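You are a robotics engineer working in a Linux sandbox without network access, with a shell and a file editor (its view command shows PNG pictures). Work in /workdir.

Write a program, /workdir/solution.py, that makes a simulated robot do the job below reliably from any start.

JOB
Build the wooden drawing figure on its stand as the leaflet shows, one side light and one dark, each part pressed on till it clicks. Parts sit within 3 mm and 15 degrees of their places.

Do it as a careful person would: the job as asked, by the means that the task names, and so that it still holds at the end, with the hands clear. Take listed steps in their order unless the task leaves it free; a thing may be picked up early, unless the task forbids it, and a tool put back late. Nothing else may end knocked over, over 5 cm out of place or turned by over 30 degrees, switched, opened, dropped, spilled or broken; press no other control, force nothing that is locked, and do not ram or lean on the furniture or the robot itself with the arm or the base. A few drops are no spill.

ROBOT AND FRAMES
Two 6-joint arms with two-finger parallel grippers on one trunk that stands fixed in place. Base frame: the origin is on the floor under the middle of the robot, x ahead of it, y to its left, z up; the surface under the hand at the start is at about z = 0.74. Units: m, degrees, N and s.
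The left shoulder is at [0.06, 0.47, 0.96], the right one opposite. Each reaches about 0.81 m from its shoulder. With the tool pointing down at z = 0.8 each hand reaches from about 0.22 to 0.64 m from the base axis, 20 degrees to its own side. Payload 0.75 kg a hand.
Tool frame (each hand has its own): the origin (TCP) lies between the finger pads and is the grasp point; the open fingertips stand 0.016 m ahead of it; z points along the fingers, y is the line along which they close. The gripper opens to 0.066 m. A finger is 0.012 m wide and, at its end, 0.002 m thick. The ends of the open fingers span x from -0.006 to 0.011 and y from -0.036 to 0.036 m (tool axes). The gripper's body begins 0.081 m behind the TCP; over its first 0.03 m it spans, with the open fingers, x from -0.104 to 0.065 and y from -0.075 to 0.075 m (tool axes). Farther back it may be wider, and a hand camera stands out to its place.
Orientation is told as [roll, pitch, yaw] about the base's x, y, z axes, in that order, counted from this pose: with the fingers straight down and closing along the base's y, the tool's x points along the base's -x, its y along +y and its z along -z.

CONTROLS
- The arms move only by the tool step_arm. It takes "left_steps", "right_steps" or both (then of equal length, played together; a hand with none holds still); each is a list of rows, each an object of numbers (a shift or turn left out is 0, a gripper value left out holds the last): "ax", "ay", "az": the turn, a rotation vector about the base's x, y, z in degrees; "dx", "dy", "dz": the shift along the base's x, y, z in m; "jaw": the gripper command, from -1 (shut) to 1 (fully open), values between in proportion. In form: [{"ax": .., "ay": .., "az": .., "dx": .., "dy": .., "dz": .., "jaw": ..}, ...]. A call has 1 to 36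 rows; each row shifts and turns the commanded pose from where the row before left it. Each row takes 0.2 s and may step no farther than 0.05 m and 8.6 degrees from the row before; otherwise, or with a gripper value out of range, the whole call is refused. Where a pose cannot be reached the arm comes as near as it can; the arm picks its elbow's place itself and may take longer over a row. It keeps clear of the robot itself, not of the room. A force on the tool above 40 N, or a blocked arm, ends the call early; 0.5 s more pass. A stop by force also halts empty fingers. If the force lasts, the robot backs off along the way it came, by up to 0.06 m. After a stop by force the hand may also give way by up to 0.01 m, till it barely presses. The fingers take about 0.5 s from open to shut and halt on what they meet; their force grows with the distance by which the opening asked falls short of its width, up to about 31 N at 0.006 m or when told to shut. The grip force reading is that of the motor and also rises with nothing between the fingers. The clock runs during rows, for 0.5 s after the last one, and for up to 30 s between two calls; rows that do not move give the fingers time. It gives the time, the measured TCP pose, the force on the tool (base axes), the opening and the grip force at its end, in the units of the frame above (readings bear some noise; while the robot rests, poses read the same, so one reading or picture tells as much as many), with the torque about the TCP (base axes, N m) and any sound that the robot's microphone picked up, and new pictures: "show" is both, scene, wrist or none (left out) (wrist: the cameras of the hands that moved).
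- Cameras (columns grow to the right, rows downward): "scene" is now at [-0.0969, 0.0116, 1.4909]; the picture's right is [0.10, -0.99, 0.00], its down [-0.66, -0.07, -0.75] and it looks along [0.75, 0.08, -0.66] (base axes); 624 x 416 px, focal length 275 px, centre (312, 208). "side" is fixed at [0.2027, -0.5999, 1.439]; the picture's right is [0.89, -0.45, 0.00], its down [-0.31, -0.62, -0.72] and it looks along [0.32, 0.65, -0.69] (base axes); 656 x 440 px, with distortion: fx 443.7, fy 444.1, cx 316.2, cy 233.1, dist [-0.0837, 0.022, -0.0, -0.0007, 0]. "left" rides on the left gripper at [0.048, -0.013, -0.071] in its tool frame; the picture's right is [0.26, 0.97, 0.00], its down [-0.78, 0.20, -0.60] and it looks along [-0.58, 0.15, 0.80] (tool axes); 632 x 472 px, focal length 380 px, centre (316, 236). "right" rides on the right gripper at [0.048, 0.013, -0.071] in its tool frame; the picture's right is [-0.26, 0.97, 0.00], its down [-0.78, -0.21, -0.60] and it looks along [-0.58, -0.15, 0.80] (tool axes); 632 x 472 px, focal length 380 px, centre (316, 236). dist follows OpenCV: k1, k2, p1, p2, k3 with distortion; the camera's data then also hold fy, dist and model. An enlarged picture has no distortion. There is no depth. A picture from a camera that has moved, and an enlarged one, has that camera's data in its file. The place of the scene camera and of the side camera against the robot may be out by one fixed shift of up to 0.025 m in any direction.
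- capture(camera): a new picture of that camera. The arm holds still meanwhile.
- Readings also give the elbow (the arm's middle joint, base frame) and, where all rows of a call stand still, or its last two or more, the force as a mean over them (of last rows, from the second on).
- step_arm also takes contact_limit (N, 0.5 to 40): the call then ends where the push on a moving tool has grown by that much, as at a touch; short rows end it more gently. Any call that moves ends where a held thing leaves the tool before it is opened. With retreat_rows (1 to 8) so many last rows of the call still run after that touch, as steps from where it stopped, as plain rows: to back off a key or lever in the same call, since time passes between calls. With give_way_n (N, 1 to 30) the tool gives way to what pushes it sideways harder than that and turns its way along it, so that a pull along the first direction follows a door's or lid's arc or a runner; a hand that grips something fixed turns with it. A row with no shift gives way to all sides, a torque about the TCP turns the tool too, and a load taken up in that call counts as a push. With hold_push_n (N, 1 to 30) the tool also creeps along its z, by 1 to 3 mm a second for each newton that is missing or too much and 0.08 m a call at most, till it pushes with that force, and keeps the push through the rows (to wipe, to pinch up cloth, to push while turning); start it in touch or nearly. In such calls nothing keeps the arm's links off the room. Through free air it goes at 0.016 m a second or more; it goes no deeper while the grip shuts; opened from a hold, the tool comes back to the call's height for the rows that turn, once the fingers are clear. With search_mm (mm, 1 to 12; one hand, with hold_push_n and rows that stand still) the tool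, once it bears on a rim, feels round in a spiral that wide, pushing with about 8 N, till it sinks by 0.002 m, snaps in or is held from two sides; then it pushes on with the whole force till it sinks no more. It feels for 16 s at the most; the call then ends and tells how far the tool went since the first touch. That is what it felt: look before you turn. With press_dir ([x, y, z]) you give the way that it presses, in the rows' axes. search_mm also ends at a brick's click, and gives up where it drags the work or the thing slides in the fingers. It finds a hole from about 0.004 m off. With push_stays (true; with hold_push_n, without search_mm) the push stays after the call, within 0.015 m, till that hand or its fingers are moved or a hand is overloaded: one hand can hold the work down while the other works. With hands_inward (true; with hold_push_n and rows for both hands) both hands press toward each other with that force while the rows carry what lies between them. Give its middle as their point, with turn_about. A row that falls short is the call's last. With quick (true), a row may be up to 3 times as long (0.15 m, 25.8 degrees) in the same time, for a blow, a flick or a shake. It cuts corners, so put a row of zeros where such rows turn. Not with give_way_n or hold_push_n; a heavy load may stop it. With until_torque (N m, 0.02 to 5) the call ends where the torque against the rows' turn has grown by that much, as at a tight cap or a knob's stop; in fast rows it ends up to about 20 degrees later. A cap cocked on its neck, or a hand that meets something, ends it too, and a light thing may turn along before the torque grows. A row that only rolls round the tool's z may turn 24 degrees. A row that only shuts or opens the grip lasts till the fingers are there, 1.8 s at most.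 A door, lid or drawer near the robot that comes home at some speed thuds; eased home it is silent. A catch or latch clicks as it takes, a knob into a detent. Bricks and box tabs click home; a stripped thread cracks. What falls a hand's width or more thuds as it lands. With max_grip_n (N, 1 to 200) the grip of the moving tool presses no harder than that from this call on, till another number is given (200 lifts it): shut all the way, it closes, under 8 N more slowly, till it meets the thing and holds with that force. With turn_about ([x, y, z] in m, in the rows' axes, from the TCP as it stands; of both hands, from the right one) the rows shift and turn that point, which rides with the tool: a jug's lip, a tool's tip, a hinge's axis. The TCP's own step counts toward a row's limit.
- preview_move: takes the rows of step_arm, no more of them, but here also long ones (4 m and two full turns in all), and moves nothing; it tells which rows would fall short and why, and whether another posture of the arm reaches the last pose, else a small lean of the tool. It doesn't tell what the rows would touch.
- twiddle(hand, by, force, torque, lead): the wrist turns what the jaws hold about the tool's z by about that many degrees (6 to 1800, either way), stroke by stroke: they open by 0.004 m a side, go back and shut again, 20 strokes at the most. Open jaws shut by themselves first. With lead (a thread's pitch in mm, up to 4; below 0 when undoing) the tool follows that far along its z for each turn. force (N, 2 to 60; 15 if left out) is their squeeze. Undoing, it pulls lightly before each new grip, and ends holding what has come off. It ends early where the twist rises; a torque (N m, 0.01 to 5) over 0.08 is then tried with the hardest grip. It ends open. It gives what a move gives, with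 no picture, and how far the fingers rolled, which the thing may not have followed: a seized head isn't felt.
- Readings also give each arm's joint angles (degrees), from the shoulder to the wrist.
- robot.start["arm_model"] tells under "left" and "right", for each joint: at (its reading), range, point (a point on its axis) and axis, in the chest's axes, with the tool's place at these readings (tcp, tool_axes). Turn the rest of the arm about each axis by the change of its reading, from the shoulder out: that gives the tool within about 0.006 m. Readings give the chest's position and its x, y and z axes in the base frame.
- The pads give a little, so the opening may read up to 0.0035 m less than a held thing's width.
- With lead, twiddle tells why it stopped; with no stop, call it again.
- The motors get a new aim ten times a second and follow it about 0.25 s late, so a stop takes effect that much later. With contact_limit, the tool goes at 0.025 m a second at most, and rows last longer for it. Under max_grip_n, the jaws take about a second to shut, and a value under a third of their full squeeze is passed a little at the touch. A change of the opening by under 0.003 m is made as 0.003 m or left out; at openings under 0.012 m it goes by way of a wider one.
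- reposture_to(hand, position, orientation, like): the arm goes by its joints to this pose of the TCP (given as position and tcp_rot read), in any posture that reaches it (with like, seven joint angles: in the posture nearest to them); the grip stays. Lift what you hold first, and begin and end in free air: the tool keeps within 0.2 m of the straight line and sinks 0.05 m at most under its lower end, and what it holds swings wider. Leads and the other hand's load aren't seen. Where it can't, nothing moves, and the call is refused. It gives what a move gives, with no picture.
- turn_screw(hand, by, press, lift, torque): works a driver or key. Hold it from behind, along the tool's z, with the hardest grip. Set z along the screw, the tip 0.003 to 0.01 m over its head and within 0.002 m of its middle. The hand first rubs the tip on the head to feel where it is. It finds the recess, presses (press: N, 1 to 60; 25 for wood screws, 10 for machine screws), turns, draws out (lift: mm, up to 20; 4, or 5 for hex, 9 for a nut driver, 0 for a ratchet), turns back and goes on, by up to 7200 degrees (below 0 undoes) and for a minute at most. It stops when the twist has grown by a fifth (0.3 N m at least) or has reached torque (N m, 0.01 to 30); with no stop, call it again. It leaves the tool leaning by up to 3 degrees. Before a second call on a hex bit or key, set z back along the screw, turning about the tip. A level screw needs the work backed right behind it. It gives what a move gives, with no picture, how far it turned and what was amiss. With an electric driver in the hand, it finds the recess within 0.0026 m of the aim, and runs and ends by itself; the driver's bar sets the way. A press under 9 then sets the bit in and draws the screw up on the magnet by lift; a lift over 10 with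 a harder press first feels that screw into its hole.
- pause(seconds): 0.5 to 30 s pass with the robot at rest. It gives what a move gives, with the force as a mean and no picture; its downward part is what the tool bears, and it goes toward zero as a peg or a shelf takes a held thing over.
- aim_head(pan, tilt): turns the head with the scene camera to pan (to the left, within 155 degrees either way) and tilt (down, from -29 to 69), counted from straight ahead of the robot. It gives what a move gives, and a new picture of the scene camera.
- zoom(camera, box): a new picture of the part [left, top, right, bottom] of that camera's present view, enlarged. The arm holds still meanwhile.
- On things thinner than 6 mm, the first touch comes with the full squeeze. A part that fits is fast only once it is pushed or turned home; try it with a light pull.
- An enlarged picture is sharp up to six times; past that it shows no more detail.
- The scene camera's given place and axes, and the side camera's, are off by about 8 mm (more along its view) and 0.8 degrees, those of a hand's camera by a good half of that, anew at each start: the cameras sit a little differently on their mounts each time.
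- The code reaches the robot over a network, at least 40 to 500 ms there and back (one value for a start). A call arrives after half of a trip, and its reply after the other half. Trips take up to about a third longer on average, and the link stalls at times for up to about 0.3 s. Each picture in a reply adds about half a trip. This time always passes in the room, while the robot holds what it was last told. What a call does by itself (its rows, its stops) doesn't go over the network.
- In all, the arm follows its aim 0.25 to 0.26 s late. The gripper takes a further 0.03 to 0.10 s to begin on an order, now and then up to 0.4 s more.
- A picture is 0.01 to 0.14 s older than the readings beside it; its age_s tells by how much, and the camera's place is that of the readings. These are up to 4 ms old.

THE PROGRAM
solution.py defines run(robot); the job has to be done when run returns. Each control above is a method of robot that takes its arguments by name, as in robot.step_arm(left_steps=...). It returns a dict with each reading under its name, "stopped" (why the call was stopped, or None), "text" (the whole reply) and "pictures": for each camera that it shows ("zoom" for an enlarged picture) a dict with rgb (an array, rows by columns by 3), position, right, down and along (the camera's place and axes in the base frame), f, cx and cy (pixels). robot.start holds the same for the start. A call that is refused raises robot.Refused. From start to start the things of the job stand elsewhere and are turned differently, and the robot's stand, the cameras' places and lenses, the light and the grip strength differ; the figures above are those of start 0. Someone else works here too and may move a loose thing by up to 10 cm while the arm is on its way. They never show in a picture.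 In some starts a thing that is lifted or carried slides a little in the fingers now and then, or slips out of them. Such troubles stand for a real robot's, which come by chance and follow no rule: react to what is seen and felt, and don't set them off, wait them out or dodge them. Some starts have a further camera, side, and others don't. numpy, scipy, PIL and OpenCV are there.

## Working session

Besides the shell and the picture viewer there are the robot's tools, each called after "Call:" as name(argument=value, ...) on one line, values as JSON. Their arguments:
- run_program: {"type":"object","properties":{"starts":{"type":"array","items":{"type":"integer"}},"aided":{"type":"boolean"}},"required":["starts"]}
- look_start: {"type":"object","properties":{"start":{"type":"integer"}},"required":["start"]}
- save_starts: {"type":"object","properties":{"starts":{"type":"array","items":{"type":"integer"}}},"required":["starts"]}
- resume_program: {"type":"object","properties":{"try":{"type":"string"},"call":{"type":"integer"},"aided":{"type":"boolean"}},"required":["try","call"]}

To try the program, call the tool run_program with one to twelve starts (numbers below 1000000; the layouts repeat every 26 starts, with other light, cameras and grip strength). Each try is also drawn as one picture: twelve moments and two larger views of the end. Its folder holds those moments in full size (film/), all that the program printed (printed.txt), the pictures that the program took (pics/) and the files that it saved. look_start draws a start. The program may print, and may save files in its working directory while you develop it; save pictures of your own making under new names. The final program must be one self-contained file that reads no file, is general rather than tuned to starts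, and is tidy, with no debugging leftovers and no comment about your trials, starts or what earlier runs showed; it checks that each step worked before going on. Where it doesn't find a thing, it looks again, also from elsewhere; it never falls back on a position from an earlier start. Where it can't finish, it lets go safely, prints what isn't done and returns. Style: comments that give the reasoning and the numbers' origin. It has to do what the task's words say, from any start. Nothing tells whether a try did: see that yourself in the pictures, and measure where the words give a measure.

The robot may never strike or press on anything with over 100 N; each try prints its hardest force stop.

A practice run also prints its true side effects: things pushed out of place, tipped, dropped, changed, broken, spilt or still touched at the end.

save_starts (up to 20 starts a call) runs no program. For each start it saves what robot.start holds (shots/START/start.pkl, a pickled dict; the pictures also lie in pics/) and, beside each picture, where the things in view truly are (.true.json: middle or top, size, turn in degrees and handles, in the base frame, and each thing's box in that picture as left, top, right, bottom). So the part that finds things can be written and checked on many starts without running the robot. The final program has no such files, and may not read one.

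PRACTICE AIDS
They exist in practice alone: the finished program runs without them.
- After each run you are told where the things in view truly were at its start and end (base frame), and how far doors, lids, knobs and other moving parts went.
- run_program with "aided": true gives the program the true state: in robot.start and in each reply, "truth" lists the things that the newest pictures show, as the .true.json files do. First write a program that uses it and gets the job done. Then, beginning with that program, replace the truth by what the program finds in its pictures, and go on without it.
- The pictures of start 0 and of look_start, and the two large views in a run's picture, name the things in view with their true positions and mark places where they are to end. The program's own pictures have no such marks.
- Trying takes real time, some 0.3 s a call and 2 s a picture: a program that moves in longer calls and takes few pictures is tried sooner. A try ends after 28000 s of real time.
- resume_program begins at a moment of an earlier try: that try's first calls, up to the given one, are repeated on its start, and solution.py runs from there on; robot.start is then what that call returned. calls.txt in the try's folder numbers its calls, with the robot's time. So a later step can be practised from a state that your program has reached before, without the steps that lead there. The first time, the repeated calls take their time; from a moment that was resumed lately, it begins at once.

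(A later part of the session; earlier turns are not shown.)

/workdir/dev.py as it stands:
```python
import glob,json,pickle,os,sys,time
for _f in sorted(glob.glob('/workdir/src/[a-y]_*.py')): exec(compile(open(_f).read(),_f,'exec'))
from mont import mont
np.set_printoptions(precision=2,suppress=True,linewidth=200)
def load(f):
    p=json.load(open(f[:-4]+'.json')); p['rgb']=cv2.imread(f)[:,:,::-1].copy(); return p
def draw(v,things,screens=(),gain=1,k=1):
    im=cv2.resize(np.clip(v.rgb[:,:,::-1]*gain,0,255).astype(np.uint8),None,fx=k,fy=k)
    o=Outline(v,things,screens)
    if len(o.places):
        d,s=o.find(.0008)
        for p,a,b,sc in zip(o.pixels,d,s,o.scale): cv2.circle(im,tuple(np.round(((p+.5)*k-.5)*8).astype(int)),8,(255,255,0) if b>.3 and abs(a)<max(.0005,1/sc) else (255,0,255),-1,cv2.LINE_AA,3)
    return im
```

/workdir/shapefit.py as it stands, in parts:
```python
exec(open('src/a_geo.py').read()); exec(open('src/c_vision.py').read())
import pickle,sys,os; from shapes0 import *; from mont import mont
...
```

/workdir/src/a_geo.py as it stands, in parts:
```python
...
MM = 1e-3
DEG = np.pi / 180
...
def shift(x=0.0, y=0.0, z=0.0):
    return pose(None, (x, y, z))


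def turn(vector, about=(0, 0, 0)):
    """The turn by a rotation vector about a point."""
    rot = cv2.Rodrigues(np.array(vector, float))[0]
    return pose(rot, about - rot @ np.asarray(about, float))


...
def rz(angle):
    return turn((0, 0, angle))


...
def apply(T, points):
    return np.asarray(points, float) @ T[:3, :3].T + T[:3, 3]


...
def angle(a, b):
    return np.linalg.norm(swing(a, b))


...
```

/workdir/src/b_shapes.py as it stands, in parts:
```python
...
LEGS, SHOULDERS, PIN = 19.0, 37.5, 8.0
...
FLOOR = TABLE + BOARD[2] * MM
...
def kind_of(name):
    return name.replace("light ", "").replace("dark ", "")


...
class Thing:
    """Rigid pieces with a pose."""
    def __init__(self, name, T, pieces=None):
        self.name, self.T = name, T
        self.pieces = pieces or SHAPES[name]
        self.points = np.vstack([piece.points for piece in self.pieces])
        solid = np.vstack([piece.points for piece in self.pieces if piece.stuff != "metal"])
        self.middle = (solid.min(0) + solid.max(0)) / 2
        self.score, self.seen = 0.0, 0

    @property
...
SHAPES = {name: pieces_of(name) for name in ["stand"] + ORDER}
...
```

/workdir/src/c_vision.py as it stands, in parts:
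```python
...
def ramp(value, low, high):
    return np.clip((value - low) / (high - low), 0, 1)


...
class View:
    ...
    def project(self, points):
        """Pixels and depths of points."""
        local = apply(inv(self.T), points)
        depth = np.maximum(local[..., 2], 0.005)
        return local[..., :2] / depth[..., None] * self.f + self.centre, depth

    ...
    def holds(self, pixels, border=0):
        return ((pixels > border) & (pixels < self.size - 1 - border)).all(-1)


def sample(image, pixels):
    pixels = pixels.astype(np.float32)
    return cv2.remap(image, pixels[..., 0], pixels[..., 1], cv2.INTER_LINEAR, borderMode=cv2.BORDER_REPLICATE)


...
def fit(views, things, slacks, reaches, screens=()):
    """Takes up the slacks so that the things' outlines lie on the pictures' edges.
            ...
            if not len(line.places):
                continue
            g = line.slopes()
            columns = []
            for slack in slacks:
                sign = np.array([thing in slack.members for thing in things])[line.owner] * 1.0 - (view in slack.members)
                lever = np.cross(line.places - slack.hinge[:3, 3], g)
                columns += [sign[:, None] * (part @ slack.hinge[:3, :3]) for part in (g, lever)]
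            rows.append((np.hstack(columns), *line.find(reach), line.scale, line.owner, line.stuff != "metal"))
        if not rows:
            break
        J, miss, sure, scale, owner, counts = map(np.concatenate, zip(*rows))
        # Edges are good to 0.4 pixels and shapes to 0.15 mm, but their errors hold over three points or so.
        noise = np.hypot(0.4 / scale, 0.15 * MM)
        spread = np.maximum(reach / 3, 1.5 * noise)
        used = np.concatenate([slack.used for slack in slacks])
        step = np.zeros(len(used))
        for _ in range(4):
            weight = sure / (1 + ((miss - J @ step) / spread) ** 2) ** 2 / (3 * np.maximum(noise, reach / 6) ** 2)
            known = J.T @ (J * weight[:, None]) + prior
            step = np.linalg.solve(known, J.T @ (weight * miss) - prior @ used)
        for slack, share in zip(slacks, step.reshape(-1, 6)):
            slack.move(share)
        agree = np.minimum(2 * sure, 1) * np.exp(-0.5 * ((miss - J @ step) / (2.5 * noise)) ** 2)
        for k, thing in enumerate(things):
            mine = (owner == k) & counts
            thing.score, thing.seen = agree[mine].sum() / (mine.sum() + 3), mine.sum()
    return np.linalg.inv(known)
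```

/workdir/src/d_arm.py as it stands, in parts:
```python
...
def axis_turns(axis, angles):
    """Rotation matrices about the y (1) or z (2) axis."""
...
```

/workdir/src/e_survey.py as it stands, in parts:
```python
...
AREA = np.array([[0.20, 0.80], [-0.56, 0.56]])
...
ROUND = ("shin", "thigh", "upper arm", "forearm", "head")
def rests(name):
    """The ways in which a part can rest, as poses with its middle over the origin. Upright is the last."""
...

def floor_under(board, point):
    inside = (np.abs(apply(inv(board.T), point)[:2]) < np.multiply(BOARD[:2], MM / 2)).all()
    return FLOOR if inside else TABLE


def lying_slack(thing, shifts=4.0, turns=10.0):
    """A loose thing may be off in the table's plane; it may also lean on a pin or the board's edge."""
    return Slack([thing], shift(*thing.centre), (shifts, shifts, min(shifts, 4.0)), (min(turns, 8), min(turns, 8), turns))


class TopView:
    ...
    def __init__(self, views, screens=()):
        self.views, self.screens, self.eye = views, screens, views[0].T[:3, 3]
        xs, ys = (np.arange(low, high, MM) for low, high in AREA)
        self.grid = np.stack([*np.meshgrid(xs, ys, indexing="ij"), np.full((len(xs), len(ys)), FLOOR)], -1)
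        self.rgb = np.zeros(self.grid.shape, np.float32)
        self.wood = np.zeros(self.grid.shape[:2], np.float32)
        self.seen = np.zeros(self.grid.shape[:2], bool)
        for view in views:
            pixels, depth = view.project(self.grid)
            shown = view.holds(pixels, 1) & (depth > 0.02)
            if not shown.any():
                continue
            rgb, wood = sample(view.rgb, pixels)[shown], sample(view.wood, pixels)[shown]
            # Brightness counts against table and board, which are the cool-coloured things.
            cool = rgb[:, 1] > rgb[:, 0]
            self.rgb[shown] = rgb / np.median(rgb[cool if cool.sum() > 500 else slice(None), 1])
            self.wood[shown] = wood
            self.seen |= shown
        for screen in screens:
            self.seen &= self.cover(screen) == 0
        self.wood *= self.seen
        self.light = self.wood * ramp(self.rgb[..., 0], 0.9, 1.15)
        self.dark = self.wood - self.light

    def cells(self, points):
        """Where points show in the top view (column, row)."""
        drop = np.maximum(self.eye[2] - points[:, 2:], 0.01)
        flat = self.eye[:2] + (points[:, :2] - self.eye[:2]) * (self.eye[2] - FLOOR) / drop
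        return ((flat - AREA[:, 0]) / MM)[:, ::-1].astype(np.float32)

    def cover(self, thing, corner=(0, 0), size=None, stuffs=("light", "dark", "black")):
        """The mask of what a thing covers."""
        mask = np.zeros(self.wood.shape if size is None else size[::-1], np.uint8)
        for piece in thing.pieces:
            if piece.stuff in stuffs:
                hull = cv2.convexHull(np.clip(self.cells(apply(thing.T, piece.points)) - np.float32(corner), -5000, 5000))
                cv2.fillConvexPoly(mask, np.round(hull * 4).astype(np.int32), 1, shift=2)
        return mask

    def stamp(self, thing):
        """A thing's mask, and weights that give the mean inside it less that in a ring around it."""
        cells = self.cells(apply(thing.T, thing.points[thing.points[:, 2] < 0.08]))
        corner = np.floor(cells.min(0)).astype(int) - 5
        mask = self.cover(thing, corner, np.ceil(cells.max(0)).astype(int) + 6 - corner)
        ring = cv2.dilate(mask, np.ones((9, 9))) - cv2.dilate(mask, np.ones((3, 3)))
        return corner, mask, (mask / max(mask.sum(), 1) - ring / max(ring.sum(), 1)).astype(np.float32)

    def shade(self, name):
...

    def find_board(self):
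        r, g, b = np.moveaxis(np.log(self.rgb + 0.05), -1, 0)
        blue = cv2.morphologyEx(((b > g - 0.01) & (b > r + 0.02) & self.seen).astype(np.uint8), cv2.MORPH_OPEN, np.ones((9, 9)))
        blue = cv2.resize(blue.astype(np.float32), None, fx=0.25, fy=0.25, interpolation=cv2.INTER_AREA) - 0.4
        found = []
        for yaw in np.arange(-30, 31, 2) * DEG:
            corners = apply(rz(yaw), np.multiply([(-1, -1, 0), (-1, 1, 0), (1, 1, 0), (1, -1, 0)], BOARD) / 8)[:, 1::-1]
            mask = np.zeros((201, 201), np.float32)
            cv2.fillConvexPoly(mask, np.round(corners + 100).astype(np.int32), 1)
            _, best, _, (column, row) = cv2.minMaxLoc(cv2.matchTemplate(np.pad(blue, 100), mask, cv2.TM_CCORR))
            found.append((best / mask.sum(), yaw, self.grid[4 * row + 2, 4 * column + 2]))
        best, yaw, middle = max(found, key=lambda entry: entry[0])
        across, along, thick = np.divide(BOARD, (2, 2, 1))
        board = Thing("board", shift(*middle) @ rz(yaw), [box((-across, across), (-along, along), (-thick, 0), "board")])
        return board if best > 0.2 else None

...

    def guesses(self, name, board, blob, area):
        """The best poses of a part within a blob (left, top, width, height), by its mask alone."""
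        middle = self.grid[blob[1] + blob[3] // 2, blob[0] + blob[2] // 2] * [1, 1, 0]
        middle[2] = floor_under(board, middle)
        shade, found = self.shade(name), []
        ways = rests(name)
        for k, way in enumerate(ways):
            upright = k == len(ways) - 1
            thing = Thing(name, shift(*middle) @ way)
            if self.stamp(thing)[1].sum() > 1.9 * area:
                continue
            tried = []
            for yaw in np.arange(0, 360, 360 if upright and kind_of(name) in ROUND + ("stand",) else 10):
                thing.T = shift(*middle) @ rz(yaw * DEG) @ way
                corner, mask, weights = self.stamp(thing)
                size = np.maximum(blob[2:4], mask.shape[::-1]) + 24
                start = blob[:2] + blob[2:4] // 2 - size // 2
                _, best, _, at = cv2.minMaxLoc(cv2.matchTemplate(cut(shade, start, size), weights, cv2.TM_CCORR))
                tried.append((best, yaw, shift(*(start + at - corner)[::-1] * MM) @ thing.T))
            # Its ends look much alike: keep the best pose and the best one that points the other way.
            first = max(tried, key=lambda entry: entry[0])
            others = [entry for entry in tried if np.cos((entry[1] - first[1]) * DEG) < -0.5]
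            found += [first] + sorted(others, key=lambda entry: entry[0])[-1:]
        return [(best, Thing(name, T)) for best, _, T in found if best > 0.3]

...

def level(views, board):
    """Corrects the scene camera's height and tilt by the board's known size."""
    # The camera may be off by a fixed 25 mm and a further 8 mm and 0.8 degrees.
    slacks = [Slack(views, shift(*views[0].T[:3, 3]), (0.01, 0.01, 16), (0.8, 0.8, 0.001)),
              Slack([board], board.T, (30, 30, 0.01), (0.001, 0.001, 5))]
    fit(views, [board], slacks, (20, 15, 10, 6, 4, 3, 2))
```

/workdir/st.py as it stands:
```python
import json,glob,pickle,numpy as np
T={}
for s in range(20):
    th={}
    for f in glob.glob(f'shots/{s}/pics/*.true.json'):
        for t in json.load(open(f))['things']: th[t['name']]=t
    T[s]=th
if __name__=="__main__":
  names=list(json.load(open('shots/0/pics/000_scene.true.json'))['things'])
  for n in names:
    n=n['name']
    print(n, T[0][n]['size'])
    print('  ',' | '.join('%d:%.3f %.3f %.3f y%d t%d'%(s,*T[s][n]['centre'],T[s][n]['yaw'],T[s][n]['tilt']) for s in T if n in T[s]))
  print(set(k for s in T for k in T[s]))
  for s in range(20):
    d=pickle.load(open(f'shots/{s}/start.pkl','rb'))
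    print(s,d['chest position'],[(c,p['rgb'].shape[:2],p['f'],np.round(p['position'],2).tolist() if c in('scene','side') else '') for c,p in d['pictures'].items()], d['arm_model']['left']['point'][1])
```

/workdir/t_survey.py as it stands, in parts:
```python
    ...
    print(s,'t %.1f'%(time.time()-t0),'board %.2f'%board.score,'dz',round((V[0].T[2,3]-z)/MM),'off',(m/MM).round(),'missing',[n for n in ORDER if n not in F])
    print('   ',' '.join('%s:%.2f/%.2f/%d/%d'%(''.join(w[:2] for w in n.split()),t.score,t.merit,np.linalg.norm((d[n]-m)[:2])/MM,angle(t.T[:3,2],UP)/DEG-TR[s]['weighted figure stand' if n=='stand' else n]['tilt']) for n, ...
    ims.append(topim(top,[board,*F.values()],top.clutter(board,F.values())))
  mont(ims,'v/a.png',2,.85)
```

```bash
cd /workdir && python3 - <<'E'
s=open('src/e_survey.py').read()
a=s.index('    def cells(self'); b=s.index('    def find_board')
s=s[:a]+'''    def cells(self, points):
        """Where points show in the top view (column, row)."""
        drop = np.maximum(self.eye[2] - points[..., 2:], 0.01)
        flat = self.eye[:2] + (points[..., :2] - self.eye[:2]) * (self.eye[2] - FLOOR) / drop
        return np.clip((flat - AREA[:, 0]) / MM, -5000, 5000)[..., ::-1].astype(np.float32)

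    def cover(self, thing, stuffs=("light", "dark", "black")):
        """The mask of what a thing covers."""
        return painted([self.cells(apply(thing.T, piece.points)) for piece in thing.pieces if piece.stuff in stuffs],
                       self.wood.shape)

    def shade(self, name):
        """The map of a part's wood. The other wood counts a little: light parts have shaded rims."""
        return self.wood if name in ("stand", "chest") else self.dark if "dark" in name else self.light

    def likeness(self, thing):
        """How much more of its wood lies within a thing's outline than in a ring around it."""
        clouds = [self.cells(apply(thing.T, piece.points)) for piece in thing.pieces if piece.stuff != "metal"]
        corner, size = window(np.vstack(clouds), 6)
        weights = stamp(painted([cloud - corner for cloud in clouds], size[::-1]), 9)
        return (cut(self.shade(thing.name), corner, size) * weights).sum()

'''+s[b:]
s=s.replace('''        self.light = self.wood * ramp(self.rgb[..., 0], 0.9, 1.15)
        self.dark = self.wood - self.light
''','''        pale = ramp(self.rgb[..., 0], 0.9, 1.15)
        self.light, self.dark = self.wood * (0.5 + 0.5 * pale), self.wood * (1 - 0.9 * pale)
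''')
a=s.index('    def guesses(self'); b=s.index('def level(')
s=s[:a]+'''    def guesses(self, name, board, blob):
        """The best poses of a part within a blob (left, top, width, height, area), by masks at 2 mm a pixel."""
        middle = self.grid[blob[1] + blob[3] // 2, blob[0] + blob[2] // 2].copy()
        middle[2] = floor_under(board, middle)
        solid = [piece.points for piece in SHAPES[name] if piece.stuff in ("light", "dark")]
        found = []
        for way in RESTS[name]:
            alike = way[2, 2] > 0.9 and kind_of(name) in ROUND + ("stand",)
            yaws = np.arange(0, 360, 360 if alike else 12) * DEG
            clouds = [self.cells(apply(way, points) @ axis_turns(2, -yaws) + middle) / 2 for points in solid]
            corner, size = window(np.concatenate(clouds, 1).reshape(-1, 2), 3)
            room = np.maximum(blob[2:4] // 2 - size // 3, 8) + size
            start = (blob[:2] + blob[2:4] // 2) // 2 - room // 2
            shade = cv2.resize(cut(self.shade(name), 2 * start, 2 * room), tuple(room), interpolation=cv2.INTER_AREA)
            tried = []
            for k, yaw in enumerate(yaws):
                mask = painted([cloud[k] - corner for cloud in clouds], size[::-1])
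                if 4 * mask.sum() > 2.2 * blob[4]:
                    continue
                _, best, _, at = cv2.minMaxLoc(cv2.matchTemplate(shade, stamp(mask, 5), cv2.TM_CCORR))
                tried.append((best, yaw, middle + np.r_[(start + at - corner)[::-1] * 2 * MM, 0]))
            # A part looks much alike from several sides: keep the best pose of each quarter turn.
            while tried:
                best, yaw, at = max(tried, key=lambda entry: entry[0])
                found.append((best, name, at, shift(*at) @ rz(yaw) @ way))
                tried = [entry for entry in tried if np.cos(entry[1] - yaw) < 0.3]
        return [entry for entry in found if entry[0] > 0.3]

    def turn_stand(self, stand):
        """Turns the stand so that its prints lie on the palest and the darkest patch."""
        spots = np.array([(x, y, 18) for x in (-LEGS, LEGS) for y in range(-28, 10, 4)]) * MM

        def contrast(T):
            cream, dark = sample(self.rgb, self.cells(apply(T, spots))[None]).reshape(2, -1, 3)
            return cream[:, 2].mean() - dark[:, 0].mean()
        stand.T = max((stand.T @ rz(yaw * DEG) for yaw in range(0, 360, 5)), key=contrast)

    def judge(self, thing, known, reaches):
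        """Fits a guess and gives its merit: up to 1 for its edges, up to 1 for its mask, less for leaning."""
        views = [view for view in self.views if view.holds(view.project(thing.centre)[0], -60)]
        near = [other for other in known if np.linalg.norm(other.centre - thing.centre) < 0.12]
        fit(views, [thing], [lying_slack(thing)], reaches, [*near, *self.screens])
        lean = min(angle(thing.T[2, :3], way[2, :3]) for way in RESTS[thing.name])
        thing.merit = thing.score + self.likeness(thing) - 0.25 * lean
        return thing.merit

    def find(self, names, board, known=(), near=None):
        """Finds these things among the wooden blobs (near a point, if given), apart from the things known."""
        taken = np.zeros(self.wood.shape, np.uint8)
        for thing in known:
            taken |= self.cover(thing)
        free = ((self.wood > 0.5) & (cv2.dilate(taken, np.ones((3, 3))) == 0)).astype(np.uint8)
        _, labels, blobs, _ = cv2.connectedComponentsWithStats(cv2.morphologyEx(free, cv2.MORPH_OPEN, np.ones((5, 5))))
        guesses = []
        for label, blob in enumerate(blobs):
            if label == 0 or blob[4] < 110 or blob[2:4].max() > 330:
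                continue
            mine = labels == label
            if near is not None and np.linalg.norm(self.grid[mine] - near, axis=1).min() > 0.03:
                continue
            pale = (self.light[mine] > self.dark[mine]).sum()
            for name in names:
                if (blob[4] - pale if "dark" in name else pale) > 80:
                    guesses += self.guesses(name, board, blob)
        # Only guesses that come near the best one for their spot are worth fitting, and few of them finely.
        rough = []
        merits, spots = np.array([g[0] for g in guesses]), np.array([g[2] for g in guesses])
        for best, name, at, T in guesses:
            if best > 0.78 * merits[np.linalg.norm(spots - at, axis=1) < 0.012].max():
                thing = Thing(name, T)
                if name == "stand":
                    self.turn_stand(thing)
                if self.judge(thing, known, (3.5, 2)) > 0.6:
                    rough.append(thing)
        merits, spots = np.array([t.merit for t in rough]), np.array([t.centre for t in rough])
        fine = [thing for thing, at in zip(rough, spots)
                if thing.merit > merits[np.linalg.norm(spots - at, axis=1) < 0.012].max() - 0.35
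                and self.judge(thing, known, (2, 1.5, 1)) > 1.0]
        chosen = {}
        for thing in sorted(fine, key=lambda thing: -thing.merit):
            mask = self.cover(thing)
            if thing.name not in chosen and (mask & taken).sum() < 0.3 * mask.sum():
                chosen[thing.name] = thing
                taken |= mask
        return chosen


def painted(clouds, shape):
    """The mask of the convex hulls of these clouds of pixels."""
    mask = np.zeros(shape, np.uint8)
    for cloud in clouds:
        cv2.fillConvexPoly(mask, np.round(cv2.convexHull(cloud.astype(np.float32)) * 8).astype(np.int32), 1, shift=3)
    return mask


def window(cloud, margin):
    corner = np.floor(cloud.min(0)).astype(int) - margin
    return corner, np.ceil(cloud.max(0)).astype(int) + margin + 1 - corner


def stamp(mask, width):
    """Weights that give the mean within a mask less the mean in a ring around it."""
    ring = cv2.dilate(mask, np.ones((width, width))) - mask
    return mask * np.float32(1 / max(mask.sum(), 1)) - ring * np.float32(1 / max(ring.sum(), 1))


def cut(image, corner, size):
    """A window (column, row; width, height) of a map, with zeros beyond its border."""
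    return cv2.warpAffine(image, np.float32([[1, 0, -corner[0]], [0, 1, -corner[1]]]), (int(size[0]), int(size[1])),
                          flags=cv2.INTER_NEAREST)


'''+s[b:]
s=s.replace('''def floor_under(''','''RESTS = {name: rests(name) for name in SHAPES}


def floor_under(''')
open('src/e_survey.py','w').write(s)
s=open('src/c_vision.py').read()
s=s.replace(', line.owner, line.stuff != "metal"))',', line.owner))').replace('owner, counts = map','owner = map').replace('mine = (owner == k) & counts','mine = owner == k').replace('(2.5 * noise)) ** 2)','(2 * noise)) ** 2)')
open('src/c_vision.py','w').write(s)
s=open('src/b_shapes.py').read()
s=s.replace("self.score, self.seen = 0.0, 0\n","self.score, self.seen, self.merit = 0.0, 0, 0.0\n")
open('src/b_shapes.py','w').write(s)
s=open('t_survey.py').read()
s=s.replace("for n,t in F.items()))\n","for n,t in F.items() if t.merit<1.45 or np.linalg.norm((d[n]-m)[:2])>.012))\n")
open('t_survey.py','w').write(s)
E
export OMP_NUM_THREADS=1 OPENBLAS_NUM_THREADS=1; python3 t_survey.py 2 7 10 16 5 11 12 14
```

```text
2 t 19.8 board 0.85 dz -6 off [-0.  7. -3.] missing ['light forearm']
    liha:0.76/1.44/55/22 lifo:0.77/1.30/6/-3
7 t 20.7 board 0.80 dz -4 off [16. 13. -2.] missing []
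    
10 t 17.7 board 0.73 dz -36 off [ 5.  1. -3.] missing ['dark foot']
    liha:0.60/1.09/7/13
16 t 19.4 board 0.77 dz -20 off [14.  3. -1.] missing ['light foot']
    
5 t 19.5 board 0.73 dz -18 off [18. -6. -1.] missing []
    
11 t 19.2 board 0.75 dz 3 off [10. 19. -1.] missing []
    dath:0.91/1.75/14/2 lifo:0.64/1.38/10/4
12 t 17.7 board 0.78 dz -13 off [ 35. -20.  -3.] missing []
    liha:0.79/1.59/186/-80 lifo:0.59/1.21/188/7 liupar:0.51/1.02/2/-2
14 t 19.6 board 0.71 dz -23 off [  8. -13.  -1.] missing []
    hi:0.89/1.75/12/0 lifo:0.66/1.34/7/-7
```

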